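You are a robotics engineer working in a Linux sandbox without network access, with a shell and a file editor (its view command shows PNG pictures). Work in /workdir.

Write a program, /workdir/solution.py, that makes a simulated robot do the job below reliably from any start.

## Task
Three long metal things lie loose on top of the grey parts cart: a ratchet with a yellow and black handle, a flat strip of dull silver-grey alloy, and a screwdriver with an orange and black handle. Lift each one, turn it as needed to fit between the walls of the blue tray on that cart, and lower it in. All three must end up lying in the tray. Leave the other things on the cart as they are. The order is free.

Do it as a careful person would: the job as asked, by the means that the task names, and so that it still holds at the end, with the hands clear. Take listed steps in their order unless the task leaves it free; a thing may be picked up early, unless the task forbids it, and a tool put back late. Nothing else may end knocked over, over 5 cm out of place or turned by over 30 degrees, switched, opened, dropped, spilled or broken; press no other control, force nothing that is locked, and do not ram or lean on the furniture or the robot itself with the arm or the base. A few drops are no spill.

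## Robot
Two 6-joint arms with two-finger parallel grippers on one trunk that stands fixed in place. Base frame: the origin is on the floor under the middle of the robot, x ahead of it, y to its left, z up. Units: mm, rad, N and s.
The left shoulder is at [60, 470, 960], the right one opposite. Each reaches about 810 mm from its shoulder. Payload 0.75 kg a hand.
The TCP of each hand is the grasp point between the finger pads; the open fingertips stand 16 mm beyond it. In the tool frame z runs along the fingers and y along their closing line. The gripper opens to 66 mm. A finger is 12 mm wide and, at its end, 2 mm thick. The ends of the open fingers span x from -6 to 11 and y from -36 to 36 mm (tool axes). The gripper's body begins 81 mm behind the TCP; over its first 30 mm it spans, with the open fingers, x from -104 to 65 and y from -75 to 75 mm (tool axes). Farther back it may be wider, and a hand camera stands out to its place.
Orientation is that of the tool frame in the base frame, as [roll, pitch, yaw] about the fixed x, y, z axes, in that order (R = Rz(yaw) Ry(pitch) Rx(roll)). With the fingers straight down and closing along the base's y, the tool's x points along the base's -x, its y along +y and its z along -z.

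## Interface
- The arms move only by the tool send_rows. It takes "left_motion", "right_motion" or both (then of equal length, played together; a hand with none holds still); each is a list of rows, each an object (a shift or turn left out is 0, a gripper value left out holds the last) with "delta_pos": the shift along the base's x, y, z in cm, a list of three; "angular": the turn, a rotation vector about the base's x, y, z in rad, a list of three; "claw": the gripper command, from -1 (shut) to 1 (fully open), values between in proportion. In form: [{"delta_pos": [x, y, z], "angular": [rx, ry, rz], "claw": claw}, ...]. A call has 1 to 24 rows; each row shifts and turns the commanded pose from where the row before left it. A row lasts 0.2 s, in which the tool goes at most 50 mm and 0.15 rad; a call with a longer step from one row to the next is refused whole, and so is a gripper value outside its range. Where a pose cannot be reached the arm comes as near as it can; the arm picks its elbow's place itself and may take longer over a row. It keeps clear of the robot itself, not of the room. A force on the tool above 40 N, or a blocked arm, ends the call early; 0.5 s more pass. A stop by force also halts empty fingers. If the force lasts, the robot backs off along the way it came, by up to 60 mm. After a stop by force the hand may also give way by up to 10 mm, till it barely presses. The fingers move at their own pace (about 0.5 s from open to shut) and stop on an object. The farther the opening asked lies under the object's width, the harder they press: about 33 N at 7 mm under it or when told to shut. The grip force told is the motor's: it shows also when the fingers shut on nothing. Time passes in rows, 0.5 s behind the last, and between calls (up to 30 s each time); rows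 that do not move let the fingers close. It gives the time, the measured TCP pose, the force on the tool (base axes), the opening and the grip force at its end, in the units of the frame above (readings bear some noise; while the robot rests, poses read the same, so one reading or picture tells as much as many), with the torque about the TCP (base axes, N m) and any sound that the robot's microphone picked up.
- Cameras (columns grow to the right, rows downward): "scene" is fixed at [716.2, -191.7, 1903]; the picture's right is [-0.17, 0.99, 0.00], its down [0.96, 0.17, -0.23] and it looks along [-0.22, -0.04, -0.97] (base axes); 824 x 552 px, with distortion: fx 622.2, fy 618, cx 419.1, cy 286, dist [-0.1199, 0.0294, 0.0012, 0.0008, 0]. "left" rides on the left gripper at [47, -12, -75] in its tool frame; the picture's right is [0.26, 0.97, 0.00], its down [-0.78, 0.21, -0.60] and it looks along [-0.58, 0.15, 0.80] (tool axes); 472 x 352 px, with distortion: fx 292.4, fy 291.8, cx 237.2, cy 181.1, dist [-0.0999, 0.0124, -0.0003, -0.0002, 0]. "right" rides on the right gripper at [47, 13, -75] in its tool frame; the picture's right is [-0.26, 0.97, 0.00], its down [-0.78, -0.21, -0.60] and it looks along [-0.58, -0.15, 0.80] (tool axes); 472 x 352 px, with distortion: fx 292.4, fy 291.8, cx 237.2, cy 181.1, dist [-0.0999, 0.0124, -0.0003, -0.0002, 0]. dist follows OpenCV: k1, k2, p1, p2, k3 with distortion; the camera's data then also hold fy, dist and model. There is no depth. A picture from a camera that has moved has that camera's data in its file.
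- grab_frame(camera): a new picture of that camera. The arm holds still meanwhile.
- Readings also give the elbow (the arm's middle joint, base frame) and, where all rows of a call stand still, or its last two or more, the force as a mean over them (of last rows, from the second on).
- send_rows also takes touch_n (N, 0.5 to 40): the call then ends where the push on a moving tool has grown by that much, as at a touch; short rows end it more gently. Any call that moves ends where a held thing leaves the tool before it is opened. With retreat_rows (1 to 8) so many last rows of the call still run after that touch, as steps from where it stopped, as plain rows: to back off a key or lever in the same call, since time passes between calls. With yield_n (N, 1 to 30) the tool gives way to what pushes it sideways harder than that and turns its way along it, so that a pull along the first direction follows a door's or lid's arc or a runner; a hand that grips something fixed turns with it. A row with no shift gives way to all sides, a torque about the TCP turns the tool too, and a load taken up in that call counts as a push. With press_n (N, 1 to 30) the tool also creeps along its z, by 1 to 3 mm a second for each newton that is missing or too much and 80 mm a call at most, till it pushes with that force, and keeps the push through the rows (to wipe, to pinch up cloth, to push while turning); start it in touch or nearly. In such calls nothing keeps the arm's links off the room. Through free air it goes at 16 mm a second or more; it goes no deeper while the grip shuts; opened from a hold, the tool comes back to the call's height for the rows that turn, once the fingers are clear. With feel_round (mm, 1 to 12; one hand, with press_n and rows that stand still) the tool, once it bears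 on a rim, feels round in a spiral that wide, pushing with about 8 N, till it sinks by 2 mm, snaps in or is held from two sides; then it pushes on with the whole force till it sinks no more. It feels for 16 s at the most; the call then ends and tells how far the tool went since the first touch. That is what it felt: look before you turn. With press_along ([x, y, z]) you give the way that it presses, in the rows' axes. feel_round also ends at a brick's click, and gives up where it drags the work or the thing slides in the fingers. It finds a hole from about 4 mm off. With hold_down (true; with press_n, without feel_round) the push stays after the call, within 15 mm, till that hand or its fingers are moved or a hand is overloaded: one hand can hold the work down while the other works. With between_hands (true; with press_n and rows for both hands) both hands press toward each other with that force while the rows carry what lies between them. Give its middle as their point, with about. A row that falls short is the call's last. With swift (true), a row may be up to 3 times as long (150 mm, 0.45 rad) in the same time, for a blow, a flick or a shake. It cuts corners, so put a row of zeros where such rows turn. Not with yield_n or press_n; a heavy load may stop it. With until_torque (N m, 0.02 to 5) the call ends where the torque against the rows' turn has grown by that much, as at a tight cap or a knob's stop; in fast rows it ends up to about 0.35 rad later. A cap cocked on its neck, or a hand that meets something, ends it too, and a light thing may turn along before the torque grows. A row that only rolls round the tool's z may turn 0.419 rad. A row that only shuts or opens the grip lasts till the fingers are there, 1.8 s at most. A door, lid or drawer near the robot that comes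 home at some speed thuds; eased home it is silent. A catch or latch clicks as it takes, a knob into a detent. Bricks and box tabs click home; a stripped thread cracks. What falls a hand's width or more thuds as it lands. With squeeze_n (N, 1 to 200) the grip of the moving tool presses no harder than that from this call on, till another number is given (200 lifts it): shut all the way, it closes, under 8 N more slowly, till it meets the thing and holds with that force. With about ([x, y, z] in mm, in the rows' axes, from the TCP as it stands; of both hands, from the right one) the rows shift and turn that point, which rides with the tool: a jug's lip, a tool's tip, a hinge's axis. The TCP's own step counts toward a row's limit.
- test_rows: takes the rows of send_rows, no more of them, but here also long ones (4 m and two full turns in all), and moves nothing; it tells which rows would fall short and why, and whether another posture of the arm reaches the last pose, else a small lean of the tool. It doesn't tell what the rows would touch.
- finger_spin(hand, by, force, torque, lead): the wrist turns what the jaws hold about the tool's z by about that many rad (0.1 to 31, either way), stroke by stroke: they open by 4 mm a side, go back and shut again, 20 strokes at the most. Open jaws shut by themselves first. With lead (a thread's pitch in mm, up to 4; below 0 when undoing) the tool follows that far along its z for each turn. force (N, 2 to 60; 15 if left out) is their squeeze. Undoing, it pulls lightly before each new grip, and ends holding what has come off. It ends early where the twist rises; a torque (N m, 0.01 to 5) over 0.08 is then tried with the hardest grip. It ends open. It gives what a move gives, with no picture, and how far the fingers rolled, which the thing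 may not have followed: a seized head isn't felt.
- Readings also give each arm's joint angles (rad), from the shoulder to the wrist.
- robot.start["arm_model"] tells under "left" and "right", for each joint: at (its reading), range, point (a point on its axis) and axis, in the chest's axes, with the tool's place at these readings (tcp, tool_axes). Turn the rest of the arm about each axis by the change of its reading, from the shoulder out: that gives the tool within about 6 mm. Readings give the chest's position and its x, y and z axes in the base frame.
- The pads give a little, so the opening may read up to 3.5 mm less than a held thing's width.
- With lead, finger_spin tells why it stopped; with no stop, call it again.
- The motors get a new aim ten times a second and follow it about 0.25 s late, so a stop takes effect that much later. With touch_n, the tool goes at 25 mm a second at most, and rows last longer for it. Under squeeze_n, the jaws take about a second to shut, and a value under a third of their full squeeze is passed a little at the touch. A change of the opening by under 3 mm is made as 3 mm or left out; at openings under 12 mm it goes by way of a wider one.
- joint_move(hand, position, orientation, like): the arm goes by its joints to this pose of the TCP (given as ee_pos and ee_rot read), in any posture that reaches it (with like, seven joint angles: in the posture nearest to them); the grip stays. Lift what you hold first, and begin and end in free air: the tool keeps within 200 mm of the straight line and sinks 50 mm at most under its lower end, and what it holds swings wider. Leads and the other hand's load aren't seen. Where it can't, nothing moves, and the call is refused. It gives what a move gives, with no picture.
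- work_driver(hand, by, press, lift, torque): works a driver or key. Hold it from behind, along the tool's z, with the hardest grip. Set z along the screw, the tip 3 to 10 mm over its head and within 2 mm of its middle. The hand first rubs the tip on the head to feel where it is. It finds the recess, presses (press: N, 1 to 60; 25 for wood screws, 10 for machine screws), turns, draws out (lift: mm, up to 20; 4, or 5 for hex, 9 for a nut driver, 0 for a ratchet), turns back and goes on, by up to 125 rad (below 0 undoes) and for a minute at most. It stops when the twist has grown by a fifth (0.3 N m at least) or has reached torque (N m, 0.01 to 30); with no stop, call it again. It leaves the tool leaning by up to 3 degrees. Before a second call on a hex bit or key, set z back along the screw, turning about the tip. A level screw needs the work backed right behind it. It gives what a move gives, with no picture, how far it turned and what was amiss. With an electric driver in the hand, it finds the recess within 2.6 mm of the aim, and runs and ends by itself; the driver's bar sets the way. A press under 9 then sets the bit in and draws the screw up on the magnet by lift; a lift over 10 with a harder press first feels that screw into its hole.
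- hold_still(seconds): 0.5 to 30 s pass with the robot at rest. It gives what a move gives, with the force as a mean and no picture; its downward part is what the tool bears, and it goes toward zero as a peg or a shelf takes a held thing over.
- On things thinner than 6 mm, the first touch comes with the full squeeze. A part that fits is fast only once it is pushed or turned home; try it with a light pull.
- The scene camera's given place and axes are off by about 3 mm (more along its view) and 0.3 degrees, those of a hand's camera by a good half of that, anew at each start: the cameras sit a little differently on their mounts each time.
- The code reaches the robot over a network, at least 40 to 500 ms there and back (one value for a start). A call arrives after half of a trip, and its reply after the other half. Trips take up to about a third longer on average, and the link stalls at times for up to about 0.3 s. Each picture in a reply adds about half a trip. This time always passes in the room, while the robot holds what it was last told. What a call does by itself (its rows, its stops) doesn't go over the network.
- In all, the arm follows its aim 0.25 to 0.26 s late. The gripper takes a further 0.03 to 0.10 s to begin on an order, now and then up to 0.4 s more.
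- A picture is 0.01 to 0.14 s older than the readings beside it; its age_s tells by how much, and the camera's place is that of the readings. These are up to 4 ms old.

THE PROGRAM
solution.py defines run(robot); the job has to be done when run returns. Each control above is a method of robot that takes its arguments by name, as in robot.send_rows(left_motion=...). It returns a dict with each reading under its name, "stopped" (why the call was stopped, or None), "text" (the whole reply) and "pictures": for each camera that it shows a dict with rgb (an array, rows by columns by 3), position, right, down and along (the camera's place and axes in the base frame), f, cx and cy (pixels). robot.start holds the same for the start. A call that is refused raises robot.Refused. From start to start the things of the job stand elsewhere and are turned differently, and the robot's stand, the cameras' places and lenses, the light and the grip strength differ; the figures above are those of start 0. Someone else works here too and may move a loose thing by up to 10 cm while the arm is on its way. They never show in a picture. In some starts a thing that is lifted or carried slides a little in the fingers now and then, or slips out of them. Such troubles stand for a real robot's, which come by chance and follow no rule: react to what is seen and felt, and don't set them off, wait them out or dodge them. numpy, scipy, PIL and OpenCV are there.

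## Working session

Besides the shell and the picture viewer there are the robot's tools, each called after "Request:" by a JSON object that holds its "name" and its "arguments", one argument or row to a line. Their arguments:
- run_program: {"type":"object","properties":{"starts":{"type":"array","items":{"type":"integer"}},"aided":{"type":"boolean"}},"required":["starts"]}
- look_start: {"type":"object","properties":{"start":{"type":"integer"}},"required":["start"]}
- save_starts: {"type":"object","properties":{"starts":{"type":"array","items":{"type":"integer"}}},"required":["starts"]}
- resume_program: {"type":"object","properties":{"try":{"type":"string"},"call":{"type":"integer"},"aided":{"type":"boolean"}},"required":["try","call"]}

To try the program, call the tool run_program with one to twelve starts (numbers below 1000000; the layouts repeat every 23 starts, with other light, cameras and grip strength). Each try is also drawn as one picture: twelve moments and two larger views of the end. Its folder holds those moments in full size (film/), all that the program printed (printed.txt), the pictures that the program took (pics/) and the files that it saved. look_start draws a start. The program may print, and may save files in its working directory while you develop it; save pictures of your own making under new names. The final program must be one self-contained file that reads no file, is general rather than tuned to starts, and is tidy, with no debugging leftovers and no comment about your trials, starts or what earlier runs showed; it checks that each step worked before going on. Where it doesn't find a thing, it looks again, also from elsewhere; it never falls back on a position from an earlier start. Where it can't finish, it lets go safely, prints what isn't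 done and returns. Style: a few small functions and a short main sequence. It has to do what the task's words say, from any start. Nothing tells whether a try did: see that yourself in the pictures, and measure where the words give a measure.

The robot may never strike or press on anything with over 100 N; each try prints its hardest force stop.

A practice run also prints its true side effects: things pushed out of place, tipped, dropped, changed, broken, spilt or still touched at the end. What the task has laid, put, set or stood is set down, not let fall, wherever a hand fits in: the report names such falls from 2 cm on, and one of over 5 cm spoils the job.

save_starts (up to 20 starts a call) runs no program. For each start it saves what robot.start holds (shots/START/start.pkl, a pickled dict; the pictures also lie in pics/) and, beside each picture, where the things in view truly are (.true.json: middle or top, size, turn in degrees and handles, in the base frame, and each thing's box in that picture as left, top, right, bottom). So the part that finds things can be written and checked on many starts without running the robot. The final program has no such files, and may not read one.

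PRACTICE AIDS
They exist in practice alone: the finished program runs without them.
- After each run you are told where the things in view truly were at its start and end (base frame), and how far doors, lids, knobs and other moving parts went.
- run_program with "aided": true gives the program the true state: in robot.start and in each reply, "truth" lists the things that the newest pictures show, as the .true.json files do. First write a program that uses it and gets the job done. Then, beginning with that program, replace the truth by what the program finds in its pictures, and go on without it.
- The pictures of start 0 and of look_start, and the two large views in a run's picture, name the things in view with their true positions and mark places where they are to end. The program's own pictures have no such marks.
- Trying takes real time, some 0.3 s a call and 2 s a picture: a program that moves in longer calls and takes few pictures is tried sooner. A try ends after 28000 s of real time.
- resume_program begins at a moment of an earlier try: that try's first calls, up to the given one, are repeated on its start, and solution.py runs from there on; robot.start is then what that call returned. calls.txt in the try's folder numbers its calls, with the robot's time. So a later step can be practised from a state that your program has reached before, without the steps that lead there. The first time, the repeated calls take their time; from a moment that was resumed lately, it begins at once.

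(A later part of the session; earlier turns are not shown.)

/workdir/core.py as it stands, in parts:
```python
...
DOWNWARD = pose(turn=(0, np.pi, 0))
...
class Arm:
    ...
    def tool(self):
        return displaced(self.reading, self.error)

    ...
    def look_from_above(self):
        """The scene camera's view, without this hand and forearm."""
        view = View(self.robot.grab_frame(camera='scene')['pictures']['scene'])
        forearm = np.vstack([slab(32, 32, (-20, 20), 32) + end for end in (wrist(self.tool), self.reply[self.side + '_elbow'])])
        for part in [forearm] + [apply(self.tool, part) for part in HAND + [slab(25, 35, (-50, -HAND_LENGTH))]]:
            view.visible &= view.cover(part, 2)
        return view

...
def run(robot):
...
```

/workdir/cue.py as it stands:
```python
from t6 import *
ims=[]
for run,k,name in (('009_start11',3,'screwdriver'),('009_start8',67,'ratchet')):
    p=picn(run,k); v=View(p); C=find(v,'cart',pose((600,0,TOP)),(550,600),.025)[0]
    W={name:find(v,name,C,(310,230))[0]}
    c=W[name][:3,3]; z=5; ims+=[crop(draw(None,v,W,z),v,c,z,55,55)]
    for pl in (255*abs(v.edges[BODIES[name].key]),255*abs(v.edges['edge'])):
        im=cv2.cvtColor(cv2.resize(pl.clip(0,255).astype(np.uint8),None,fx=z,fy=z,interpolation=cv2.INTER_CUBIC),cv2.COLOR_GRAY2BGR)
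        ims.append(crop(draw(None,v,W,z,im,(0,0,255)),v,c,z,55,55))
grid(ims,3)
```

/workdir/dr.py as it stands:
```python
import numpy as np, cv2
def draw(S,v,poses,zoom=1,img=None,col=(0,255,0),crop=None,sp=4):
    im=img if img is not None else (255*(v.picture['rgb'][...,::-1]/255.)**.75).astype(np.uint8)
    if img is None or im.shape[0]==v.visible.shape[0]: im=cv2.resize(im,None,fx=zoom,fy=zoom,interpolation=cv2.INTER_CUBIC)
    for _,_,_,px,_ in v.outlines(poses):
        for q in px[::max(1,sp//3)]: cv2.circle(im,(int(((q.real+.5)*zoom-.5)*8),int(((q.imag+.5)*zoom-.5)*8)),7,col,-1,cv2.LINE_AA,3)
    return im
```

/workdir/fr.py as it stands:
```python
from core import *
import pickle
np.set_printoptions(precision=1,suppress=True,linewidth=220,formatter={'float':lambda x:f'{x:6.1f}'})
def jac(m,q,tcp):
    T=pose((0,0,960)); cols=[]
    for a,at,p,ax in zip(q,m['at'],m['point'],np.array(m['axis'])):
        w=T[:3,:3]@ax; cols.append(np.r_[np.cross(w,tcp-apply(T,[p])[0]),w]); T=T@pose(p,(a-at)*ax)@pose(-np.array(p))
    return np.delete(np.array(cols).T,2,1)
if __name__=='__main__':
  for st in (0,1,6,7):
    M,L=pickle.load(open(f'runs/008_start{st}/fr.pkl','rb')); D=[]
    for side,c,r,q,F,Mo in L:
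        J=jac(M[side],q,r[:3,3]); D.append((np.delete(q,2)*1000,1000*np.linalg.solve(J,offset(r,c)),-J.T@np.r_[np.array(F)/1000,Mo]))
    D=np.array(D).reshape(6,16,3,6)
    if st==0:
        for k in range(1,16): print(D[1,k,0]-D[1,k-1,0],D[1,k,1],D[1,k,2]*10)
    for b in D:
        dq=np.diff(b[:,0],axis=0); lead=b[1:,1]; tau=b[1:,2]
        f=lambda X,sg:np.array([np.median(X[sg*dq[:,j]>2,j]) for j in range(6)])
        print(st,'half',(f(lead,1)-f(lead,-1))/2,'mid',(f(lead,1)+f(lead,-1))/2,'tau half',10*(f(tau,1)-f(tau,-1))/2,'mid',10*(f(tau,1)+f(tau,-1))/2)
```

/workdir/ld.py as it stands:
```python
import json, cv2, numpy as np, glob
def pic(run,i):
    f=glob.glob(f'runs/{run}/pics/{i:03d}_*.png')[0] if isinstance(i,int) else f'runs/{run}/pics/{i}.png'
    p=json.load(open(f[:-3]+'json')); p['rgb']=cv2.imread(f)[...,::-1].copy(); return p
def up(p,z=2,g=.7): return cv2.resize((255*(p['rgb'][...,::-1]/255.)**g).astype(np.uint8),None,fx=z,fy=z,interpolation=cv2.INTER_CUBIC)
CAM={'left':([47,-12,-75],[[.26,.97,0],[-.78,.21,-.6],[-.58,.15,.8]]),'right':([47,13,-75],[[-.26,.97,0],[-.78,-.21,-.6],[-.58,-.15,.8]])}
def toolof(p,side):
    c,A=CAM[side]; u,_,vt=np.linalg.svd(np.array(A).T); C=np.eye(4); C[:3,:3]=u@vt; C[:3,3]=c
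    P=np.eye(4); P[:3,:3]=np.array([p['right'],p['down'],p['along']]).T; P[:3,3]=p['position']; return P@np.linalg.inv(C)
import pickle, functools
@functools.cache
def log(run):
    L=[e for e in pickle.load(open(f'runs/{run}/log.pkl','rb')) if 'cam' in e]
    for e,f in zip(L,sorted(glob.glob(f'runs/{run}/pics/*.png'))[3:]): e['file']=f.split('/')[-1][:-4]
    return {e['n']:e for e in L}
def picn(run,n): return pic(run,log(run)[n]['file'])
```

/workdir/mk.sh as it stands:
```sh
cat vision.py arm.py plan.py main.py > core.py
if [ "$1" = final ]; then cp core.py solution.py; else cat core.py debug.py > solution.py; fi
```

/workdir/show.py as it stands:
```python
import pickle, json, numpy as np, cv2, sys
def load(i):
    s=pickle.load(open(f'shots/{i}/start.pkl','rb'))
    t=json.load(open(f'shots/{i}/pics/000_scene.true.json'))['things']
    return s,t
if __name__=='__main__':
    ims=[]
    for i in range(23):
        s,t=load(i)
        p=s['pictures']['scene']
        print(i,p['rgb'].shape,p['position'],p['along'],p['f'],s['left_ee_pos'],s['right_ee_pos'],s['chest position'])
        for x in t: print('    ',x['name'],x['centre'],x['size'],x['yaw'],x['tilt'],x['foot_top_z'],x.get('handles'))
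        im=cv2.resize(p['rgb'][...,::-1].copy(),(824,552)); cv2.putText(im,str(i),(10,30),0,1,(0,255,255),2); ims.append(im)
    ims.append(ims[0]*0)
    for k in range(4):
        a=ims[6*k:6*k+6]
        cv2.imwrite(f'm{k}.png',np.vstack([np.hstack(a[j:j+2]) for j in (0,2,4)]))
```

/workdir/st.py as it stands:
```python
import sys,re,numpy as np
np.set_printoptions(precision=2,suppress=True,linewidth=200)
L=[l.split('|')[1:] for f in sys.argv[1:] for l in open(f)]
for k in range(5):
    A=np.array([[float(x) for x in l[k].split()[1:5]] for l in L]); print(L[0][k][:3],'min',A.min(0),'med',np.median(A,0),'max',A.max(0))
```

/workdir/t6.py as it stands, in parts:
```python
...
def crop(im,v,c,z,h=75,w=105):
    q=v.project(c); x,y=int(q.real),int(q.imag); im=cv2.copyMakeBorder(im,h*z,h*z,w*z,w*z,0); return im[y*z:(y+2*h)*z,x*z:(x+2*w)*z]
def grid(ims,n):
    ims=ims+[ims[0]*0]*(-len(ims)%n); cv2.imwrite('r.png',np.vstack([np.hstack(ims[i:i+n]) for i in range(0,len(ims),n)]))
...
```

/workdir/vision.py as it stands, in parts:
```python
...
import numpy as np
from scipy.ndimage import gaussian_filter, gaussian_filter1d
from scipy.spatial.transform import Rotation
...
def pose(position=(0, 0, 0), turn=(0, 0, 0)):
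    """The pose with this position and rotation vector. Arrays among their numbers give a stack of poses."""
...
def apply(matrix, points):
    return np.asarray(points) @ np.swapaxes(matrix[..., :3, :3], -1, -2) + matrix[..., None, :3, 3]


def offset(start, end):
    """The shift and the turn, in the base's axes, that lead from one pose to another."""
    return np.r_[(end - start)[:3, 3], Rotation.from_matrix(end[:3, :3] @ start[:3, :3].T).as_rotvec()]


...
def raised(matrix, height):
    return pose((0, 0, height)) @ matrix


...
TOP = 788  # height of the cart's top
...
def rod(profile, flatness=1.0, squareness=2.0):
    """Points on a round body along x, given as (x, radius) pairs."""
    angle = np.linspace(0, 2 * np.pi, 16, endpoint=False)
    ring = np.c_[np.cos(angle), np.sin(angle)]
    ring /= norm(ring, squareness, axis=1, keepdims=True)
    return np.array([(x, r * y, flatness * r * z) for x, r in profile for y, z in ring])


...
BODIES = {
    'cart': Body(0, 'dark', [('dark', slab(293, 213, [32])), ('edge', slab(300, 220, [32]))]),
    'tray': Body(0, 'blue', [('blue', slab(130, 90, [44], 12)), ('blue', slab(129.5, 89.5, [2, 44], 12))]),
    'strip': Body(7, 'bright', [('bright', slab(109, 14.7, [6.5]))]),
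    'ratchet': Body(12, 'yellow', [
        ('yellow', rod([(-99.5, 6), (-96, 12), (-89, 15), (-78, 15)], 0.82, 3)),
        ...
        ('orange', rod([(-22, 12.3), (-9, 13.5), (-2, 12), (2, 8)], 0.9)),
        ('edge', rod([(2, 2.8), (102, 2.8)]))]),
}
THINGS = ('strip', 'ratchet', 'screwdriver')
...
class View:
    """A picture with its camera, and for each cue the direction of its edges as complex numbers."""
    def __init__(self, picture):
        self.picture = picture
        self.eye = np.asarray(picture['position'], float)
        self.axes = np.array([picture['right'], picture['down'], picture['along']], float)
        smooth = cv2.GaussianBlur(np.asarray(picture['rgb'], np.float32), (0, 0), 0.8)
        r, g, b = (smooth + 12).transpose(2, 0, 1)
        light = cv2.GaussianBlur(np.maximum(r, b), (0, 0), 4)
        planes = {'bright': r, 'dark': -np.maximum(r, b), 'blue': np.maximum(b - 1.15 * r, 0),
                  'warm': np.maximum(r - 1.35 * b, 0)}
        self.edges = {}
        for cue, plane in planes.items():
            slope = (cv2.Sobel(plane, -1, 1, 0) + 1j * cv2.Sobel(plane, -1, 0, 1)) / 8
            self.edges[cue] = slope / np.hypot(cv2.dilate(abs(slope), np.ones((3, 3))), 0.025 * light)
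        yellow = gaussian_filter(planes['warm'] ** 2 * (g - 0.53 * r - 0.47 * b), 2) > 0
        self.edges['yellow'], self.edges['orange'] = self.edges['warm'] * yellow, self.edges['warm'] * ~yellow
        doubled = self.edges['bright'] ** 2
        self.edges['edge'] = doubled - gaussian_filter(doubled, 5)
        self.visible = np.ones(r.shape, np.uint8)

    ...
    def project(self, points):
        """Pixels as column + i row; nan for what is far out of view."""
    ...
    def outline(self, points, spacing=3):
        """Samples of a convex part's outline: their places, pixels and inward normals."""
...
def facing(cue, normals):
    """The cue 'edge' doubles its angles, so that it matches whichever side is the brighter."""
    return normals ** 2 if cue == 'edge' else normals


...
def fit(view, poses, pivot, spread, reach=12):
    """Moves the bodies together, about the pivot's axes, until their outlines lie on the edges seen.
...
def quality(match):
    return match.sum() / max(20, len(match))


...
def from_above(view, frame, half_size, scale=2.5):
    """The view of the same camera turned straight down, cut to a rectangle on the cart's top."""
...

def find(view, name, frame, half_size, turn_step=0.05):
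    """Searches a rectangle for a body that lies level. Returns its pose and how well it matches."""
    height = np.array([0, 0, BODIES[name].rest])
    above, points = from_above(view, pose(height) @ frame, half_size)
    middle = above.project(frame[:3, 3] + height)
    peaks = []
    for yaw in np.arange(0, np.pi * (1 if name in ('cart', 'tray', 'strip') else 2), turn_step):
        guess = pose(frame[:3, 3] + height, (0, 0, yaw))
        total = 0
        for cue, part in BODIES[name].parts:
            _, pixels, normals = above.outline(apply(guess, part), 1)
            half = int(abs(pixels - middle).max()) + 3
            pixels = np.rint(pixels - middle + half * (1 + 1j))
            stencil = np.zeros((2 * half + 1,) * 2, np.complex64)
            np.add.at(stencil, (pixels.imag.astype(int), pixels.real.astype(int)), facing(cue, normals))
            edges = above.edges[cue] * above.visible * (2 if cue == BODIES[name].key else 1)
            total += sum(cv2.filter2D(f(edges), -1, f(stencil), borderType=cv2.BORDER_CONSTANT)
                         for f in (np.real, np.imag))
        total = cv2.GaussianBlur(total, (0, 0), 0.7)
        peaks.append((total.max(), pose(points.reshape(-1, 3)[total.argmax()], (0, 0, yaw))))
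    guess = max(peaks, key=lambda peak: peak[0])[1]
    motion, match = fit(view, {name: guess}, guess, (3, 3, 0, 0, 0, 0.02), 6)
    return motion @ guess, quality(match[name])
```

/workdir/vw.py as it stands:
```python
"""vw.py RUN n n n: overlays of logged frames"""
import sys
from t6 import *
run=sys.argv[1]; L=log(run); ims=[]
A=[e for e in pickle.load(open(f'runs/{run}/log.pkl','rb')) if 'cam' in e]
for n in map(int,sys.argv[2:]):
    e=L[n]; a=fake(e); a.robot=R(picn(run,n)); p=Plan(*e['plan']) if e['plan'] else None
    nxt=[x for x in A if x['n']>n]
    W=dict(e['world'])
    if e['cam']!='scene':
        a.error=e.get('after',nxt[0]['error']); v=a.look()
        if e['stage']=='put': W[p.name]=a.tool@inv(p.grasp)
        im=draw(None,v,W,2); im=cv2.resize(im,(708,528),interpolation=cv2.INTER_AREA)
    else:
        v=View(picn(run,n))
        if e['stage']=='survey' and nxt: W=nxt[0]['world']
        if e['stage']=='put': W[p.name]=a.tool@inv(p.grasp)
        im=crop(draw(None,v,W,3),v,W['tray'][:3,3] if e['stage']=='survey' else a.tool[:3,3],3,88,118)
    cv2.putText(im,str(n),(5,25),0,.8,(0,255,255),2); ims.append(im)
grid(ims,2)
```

View /workdir/r.png

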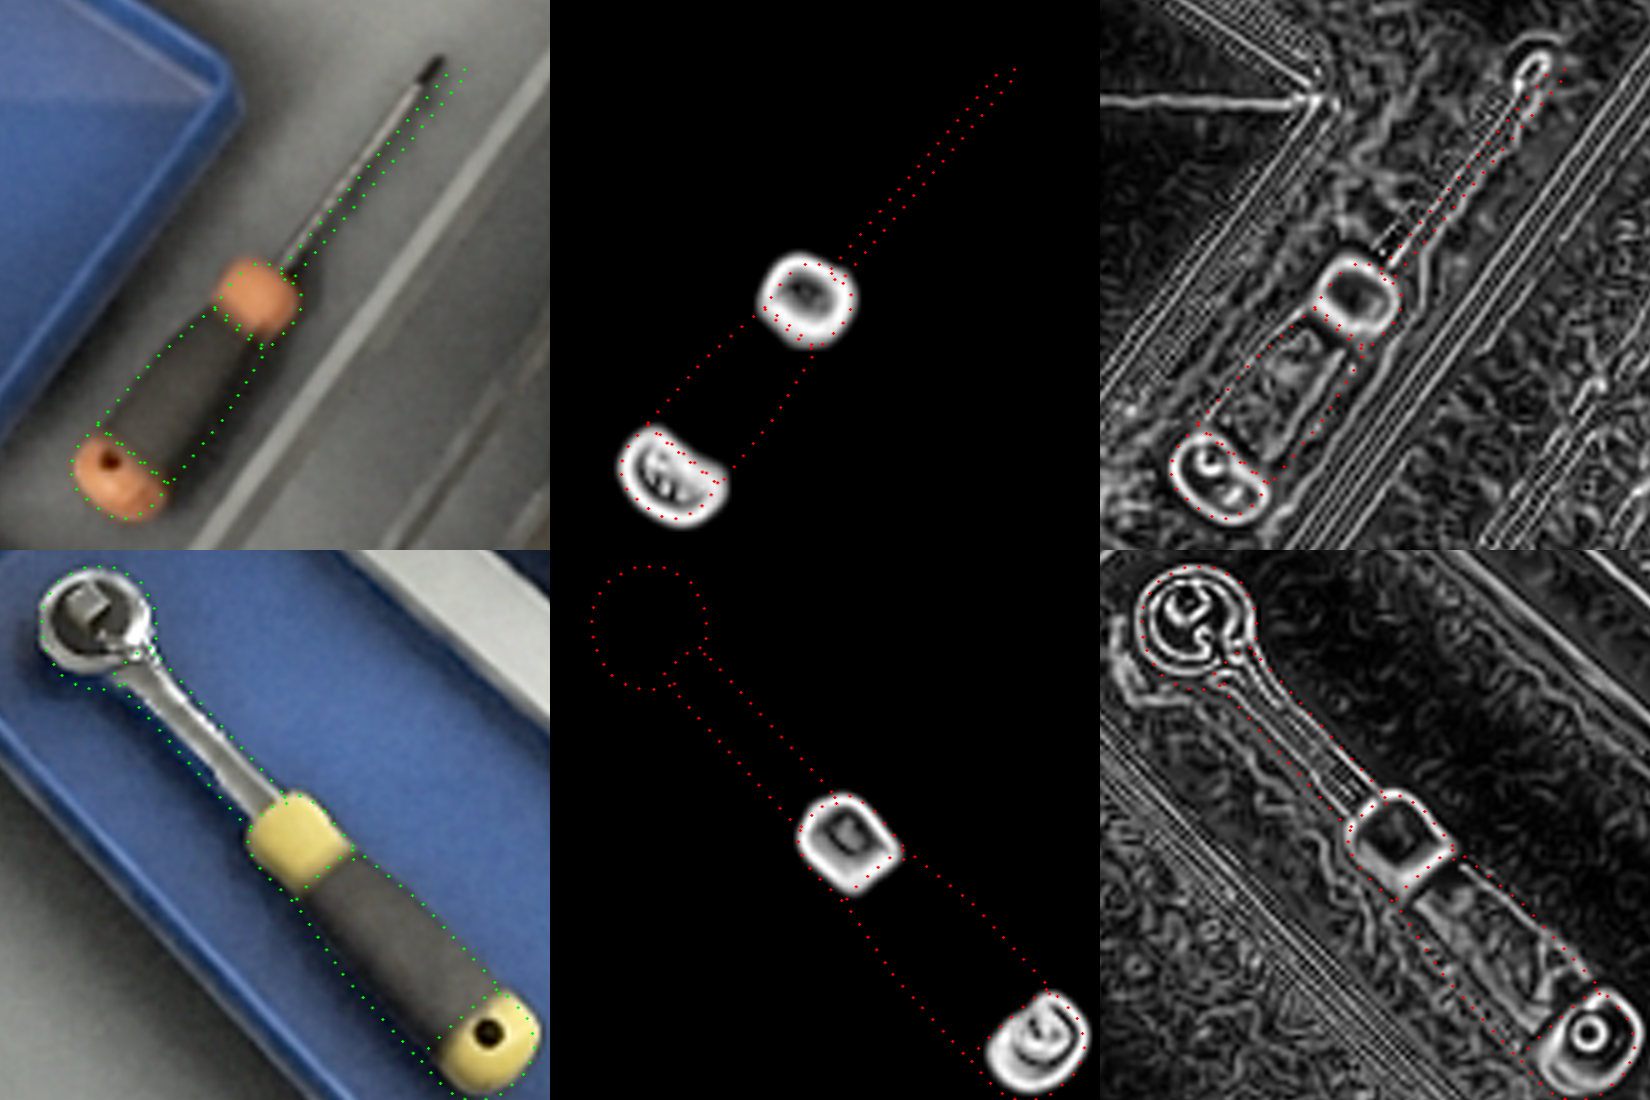

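```bash
cd /workdir && export OMP_NUM_THREADS=1 && python - <<'E'
s=open('vision.py').read()
s=s.replace("('edge', rod([(2, 2.8), (102, 2.8)]))]),","('bright', rod([(2, 2.5), (89, 2.5)])),\n        ('dark', rod([(89, 2.8), (102, 2.5)]))]),")
s=s.replace("r - 1.35 * b","r - 1.2 * b").replace("np.ones((3, 3))","np.ones((4, 4))" if 0 else "np.ones((3, 3))")
open('vision.py','w').write(s)
E
sh mk.sh; (python tf.py shots > a.txt &  python tf.py 007 009 > b.txt; wait); python st.py a.txt b.txt
sed -i 's/np.ones((3, 3))/np.ones((5, 5))/' vision.py
sh mk.sh; (python tf.py shots > a2.txt &  python tf.py 007 009 > b2.txt; wait); python st.py a2.txt b2.txt
```

```text
car min [  0.6  -3.  -85.   -3.4] med [ 0.74  2.   -1.   -0.2 ] max [ 0.89 14.   11.    2.4 ]
tra min [ 0.52 -7.   -4.   -0.7 ] med [ 0.73 -1.    1.   -0.1 ] max [ 0.87 10.    7.    1.  ]
str min [ 0.65 -2.   -3.   -1.6 ] med [ 0.85  1.    0.   -0.3 ] max [0.92 5.   2.   0.6 ]
rat min [ 0.41 -5.   -0.   -1.8 ] med [ 0.72 -2.    2.   -0.3 ] max [0.8 1.  6.  1.1]
scr min [ 0.58 -3.   -3.   -2.2 ] med [ 0.77  0.   -1.   -0.4 ] max [0.81 2.   2.   1.5 ]
Still running in the background as job /tmp/bash_jobs.1000/bff25cce2b91 (pid 2418).
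```

```bash
cd /workdir; sleep 20; cat /tmp/bash_jobs.1000/bff25cce2b91/stdout; wc -l a2.txt b2.txt
```

```text
car min [  0.6  -3.  -85.   -3.4] med [ 0.74  2.   -1.   -0.2 ] max [ 0.89 14.   11.    2.4 ]
tra min [ 0.52 -7.   -4.   -0.7 ] med [ 0.73 -1.    1.   -0.1 ] max [ 0.87 10.    7.    1.  ]
str min [ 0.65 -2.   -3.   -1.6 ] med [ 0.85  1.    0.   -0.3 ] max [0.92 5.   2.   0.6 ]
rat min [ 0.41 -5.   -0.   -1.8 ] med [ 0.72 -2.    2.   -0.3 ] max [0.8 1.  6.  1.1]
scr min [ 0.58 -3.   -3.   -2.2 ] med [ 0.77  0.   -1.   -0.4 ] max [0.81 2.   2.   1.5 ]
  23 a2.txt
  30 b2.txt
  53 total
```

```bash
cd /workdir; export OMP_NUM_THREADS=1; sleep 40; python st.py a2.txt b2.txt; cat > prof.py <<'E'
from t6 import *
import cProfile,pstats,time
p=picn('009_start11',3)
def f():
    t=time.time(); v=View(p); print(time.time()-t); C=find(v,'cart',pose((600,0,TOP)),(550,600),.025)[0]; print(time.time()-t)
    for n in ('tray',)+THINGS: find(v,n,C,(310,230)); print(time.time()-t)
cProfile.run('f()','p.out'); pstats.Stats('p.out').sort_stats('tottime').print_stats(8)
E
python prof.py | grep -v '^$'
```

```text
car min [  0.55  -3.   -85.    -3.5 ] med [ 0.72  2.   -1.   -0.2 ] max [ 0.88 14.   11.    2.5 ]
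tra min [ 0.47 -7.   -4.   -0.6 ] med [ 0.72 -1.    1.   -0.1 ] max [ 0.85 10.    7.    0.9 ]
str min [ 0.6 -2.  -3.  -1.6] med [ 0.84  1.    0.   -0.35] max [0.9 5.  2.  0.7]
rat min [ 0.39 -5.    0.   -1.7 ] med [ 0.68 -2.    2.   -0.35] max [0.76 1.   6.   0.9 ]
scr min [ 0.52 -3.   -4.   -2.2 ] med [ 0.73  0.   -1.   -0.45] max [0.77 2.   2.   1.5 ]
0.07828688621520996
5.5157129764556885
6.290883541107178
6.594282627105713
9.380031824111938
12.293430805206299
Sun Jan  3 22:42:59 2027    p.out
         414104 function calls (414048 primitive calls) in 12.294 seconds
   Ordered by: internal time
   List reduced from 211 to 8 due to restriction <8>
   ncalls  tottime  percall  cumtime  percall filename:lineno(function)
     3402   10.926    0.003   10.926    0.003 {filter2D}
        5    0.184    0.037   12.215    2.443 /workdir/core.py:252(find)
     1827    0.151    0.000    0.187    0.000 /workdir/core.py:117(project)
     1716    0.127    0.000    0.613    0.000 /workdir/core.py:129(outline)
      516    0.065    0.000    0.065    0.000 {GaussianBlur}
      186    0.065    0.000    0.065    0.000 {built-in method scipy.ndimage._nd_image.correlate1d}
     1701    0.056    0.000   10.998    0.006 {built-in method builtins.sum}
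        6    0.050    0.008    0.134    0.022 /workdir/core.py:95(__init__)
```

```bash
cd /workdir && export OMP_NUM_THREADS=1 && python - <<'E'
s=open('vision.py').read()
s=s.replace("np.ones((5, 5))","np.ones((3, 3))")
s=s.replace("from scipy.ndimage","from scipy.fft import fft2, ifft2\nfrom scipy.ndimage")
a=s.index("def find(")
s=s[:a]+'''def find(view, name, frame, half_size, turn_step=0.05):
    """Searches a rectangle for a body that lies level. Returns its pose and how well it matches."""
    body = BODIES[name]
    frame = raised(frame, body.rest)
    above, points = from_above(view, frame, half_size)
    spectra = {cue: fft2(above.edges[cue] * above.visible) * (2 if cue == body.key else 1) for cue, _ in body.parts}
    peaks = []
    for yaw in np.arange(0, np.pi * (1 if name in ('cart', 'tray', 'strip') else 2), turn_step):
        total = 0
        for cue, part in body.parts:
            _, pixels, normals = above.outline(apply(pose(frame[:3, 3], (0, 0, yaw)), part), 1)
            pixels = np.rint(pixels - above.project(frame[:3, 3]))
            stencil = np.zeros(above.visible.shape, np.complex64)
            np.add.at(stencil, (pixels.imag.astype(int), pixels.real.astype(int)), facing(cue, normals))
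            total += spectra[cue] * fft2(stencil).conj()
        total = cv2.GaussianBlur(ifft2(total).real, (0, 0), 0.7)
        peaks.append((total.max(), pose(points.reshape(-1, 3)[total.argmax()], (0, 0, yaw))))
    guess = max(peaks, key=lambda peak: peak[0])[1]
    motion, match = fit(view, {name: guess}, guess, (3, 3, 0, 0, 0, 0.02), 6)
    return motion @ guess, quality(match[name])
'''
open('vision.py','w').write(s)
E
sed -i 's/(310,230)/(320,240)/; s/(550,600)/(500,600)/' prof.py tf.py cue.py; sh mk.sh; python prof.py | grep -v '^$'
```

```text
0.08245539665222168
0.7045702934265137
0.8264434337615967
0.9006369113922119
1.3176372051239014
1.69968843460083
Sun Jan  3 22:43:10 2027    p.out
         560328 function calls (560264 primitive calls) in 1.700 seconds
   Ordered by: internal time
   List reduced from 241 to 8 due to restriction <8>
   ncalls  tottime  percall  cumtime  percall filename:lineno(function)
     2220    0.613    0.000    0.613    0.000 {built-in method scipy.fft._pocketfft.pypocketfft.c2c}
     3523    0.144    0.000    0.182    0.000 /workdir/core.py:118(project)
        5    0.089    0.018    1.617    0.323 /workdir/core.py:253(find)
     1716    0.078    0.000    0.409    0.000 /workdir/core.py:130(outline)
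      516    0.074    0.000    0.074    0.000 {GaussianBlur}
      186    0.068    0.000    0.068    0.000 {built-in method scipy.ndimage._nd_image.correlate1d}
        6    0.053    0.009    0.140    0.023 /workdir/core.py:96(__init__)
     2306    0.036    0.000    0.086    0.000 /workdir/core.py:19(pose)
```

```bash
cd /workdir && export OMP_NUM_THREADS=1 && cat > fr2.py <<'E'
from fr import *
for st in (0,1,6,7):
    M,L=pickle.load(open(f'runs/008_start{st}/fr.pkl','rb')); 
    for mode in (0,1):
        D=[]
        for side,c,r,q,F,Mo in L:
            R0=np.array(M[side]['tool_axes']).T; c=c.copy()
            if mode: c[:3,:3]=c[:3,:3]@R0.T@DOWNWARD[:3,:3]
            J=jac(M[side],q,r[:3,3]); o=offset(r,c); ax=J[3:,1]; rad=np.cross(ax,[0,0,1]); D.append(1000*np.r_[o[3:]@ax,o[3:]@rad,o[5]])
        print(st,mode,np.array(D).reshape(6,16,3).mean(1).T.ravel())
E
python fr2.py
```

```text
0 0 [ -14.0  -24.3  -19.9  -13.6  -20.6  -25.1   16.6   14.1   -8.4    9.8    7.0  -14.7   -1.8    8.0   -1.8   -0.3    3.0   -3.6]
0 1 [ -21.1  -30.9  -30.0  -42.2  -48.7  -50.1    7.0    5.3   -2.0  -12.7  -12.7   11.7   -1.5    3.2   -2.0   -0.3   -8.8   -3.9]
1 0 [ -12.5  -22.1  -21.4  -16.0  -25.7  -23.6   14.0   11.0  -10.6   14.1   10.1  -11.6    0.8    8.7    0.9    0.6    5.5   -2.7]
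1 1 [ -20.4  -29.6  -29.7  -41.4  -50.5  -51.8    6.3    3.9   -3.4  -11.9  -12.7   11.3    1.0    4.8    0.7    1.0   -7.9   -2.9]
6 0 [  -8.6  -18.4  -29.5  -13.3  -23.4  -57.8    6.6    5.6  -14.3  -23.2  -21.1  -17.3   -1.3    4.7   -0.4    2.1  -13.7   -1.5]
6 1 [ -16.6  -26.2  -33.6  -25.0  -35.4  -45.6    3.2    1.9   -6.6   -9.9   -9.2   -4.3   -0.8    3.2   -0.2   -0.1   -8.0   -2.9]
7 0 [ -11.7  -20.1  -21.3  -14.6  -22.0  -24.5   14.5   10.7  -11.2   11.2    7.9  -15.1    1.5    9.4    0.6   -1.9    2.0   -3.0]
7 1 [ -20.5  -28.3  -31.2  -42.6  -49.5  -48.1    5.2    1.7   -3.2   -9.8  -10.5   10.8    2.6    5.3    1.1   -2.2   -9.4   -3.7]
```

```bash
cd /workdir && export OMP_NUM_THREADS=1 && python - <<'E'
s=open('vw.py').read()
s=s.replace("""        v=View(picn(run,n))
""","""        v=View(picn(run,n)) if e['stage']=='survey' else a.look_from_above()
""")
s=s.replace("""        im=crop(draw(None,v,W,3),v,W['tray'][:3,3] if e['stage']=='survey' else a.tool[:3,3],3,88,118)""","""        im=draw(None,v,W,3,sp=6); c,_=cv2.findContours(cv2.resize(1-v.visible,None,fx=3,fy=3),0,1); cv2.drawContours(im,c,-1,(0,0,255))
        im=crop(im,v,W['tray'][:3,3] if e['stage']!='pick' else a.tool[:3,3],3,88,118)""")
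s=s.replace("grid(ims,2)","grid([cv2.resize(i,None,fx=.8,fy=.8,interpolation=cv2.INTER_AREA) for i in ims] if len(ims)>4 else ims,2 if len(ims)<5 else 3)")
open('vw.py','w').write(s)
E
python vw.py 009_start11 26 30 34 60 66 69; grep -h "slide" runs/009_start[58]/trace.txt | head -24
```

```text
   slide #13 strip -0.0 guess in tray [174.1 -41.9   7. ]
   slide #20 strip 1.1 guess in tray [ 0.2  1.3 94.3]
   slide #24 strip -0.1 guess in tray [ 1.2 -2.4 72.6]
   slide #27 strip -2.4 guess in tray [ 3.2  0.7 37.6]
   slide #45 ratchet -0.1 guess in tray [  -0.2 -161.    12. ]
   slide #52 ratchet -2.2 guess in tray [  1.8 -52.6 107.5]
   slide #56 ratchet -1.9 guess in tray [  1.2 -48.9  73.5]
   slide #60 ratchet 0.1 guess in tray [  3.2 -49.4  47. ]
   slide #81 screwdriver -0.1 guess in tray [-174.4  -40.8   15. ]
   slide #89 screwdriver -12.3 guess in tray [  1.9  43.2 102.3]
   slide #93 screwdriver 0.1 guess in tray [ 0.3 46.6 77.7]
   slide #98 screwdriver -12.2 guess in tray [-0.9 45.6 49.9]
   slide #135 screwdriver 61.0 guess in tray [ -51.8 -109.    15. ]
   slide #14 strip 0.2 guess in tray [174.5 -42.5   7. ]
   slide #22 strip 1.9 guess in tray [  1.5  31.1 107.9]
   slide #26 strip 2.8 guess in tray [ 1.6 43.3 71.7]
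   slide #29 strip 3.6 guess in tray [ 1.9 46.1 44. ]
   slide #46 ratchet -0.6 guess in tray [  -0.  -164.6   12. ]
   slide #53 ratchet -0.2 guess in tray [ -0.2 -50.1 102.4]
   slide #56 ratchet 0.5 guess in tray [ -2.5 -45.7  75.3]
   slide #61 ratchet -0.0 guess in tray [ -1.9 -45.   43.6]
   slide #79 screwdriver 0.2 guess in tray [-172.7  -40.    15. ]
   slide #86 screwdriver 7.6 guess in tray [ -5.2  -3.6 114.9]
   slide #91 screwdriver 8.2 guess in tray [ 0.3 -4.5 79.9]
```

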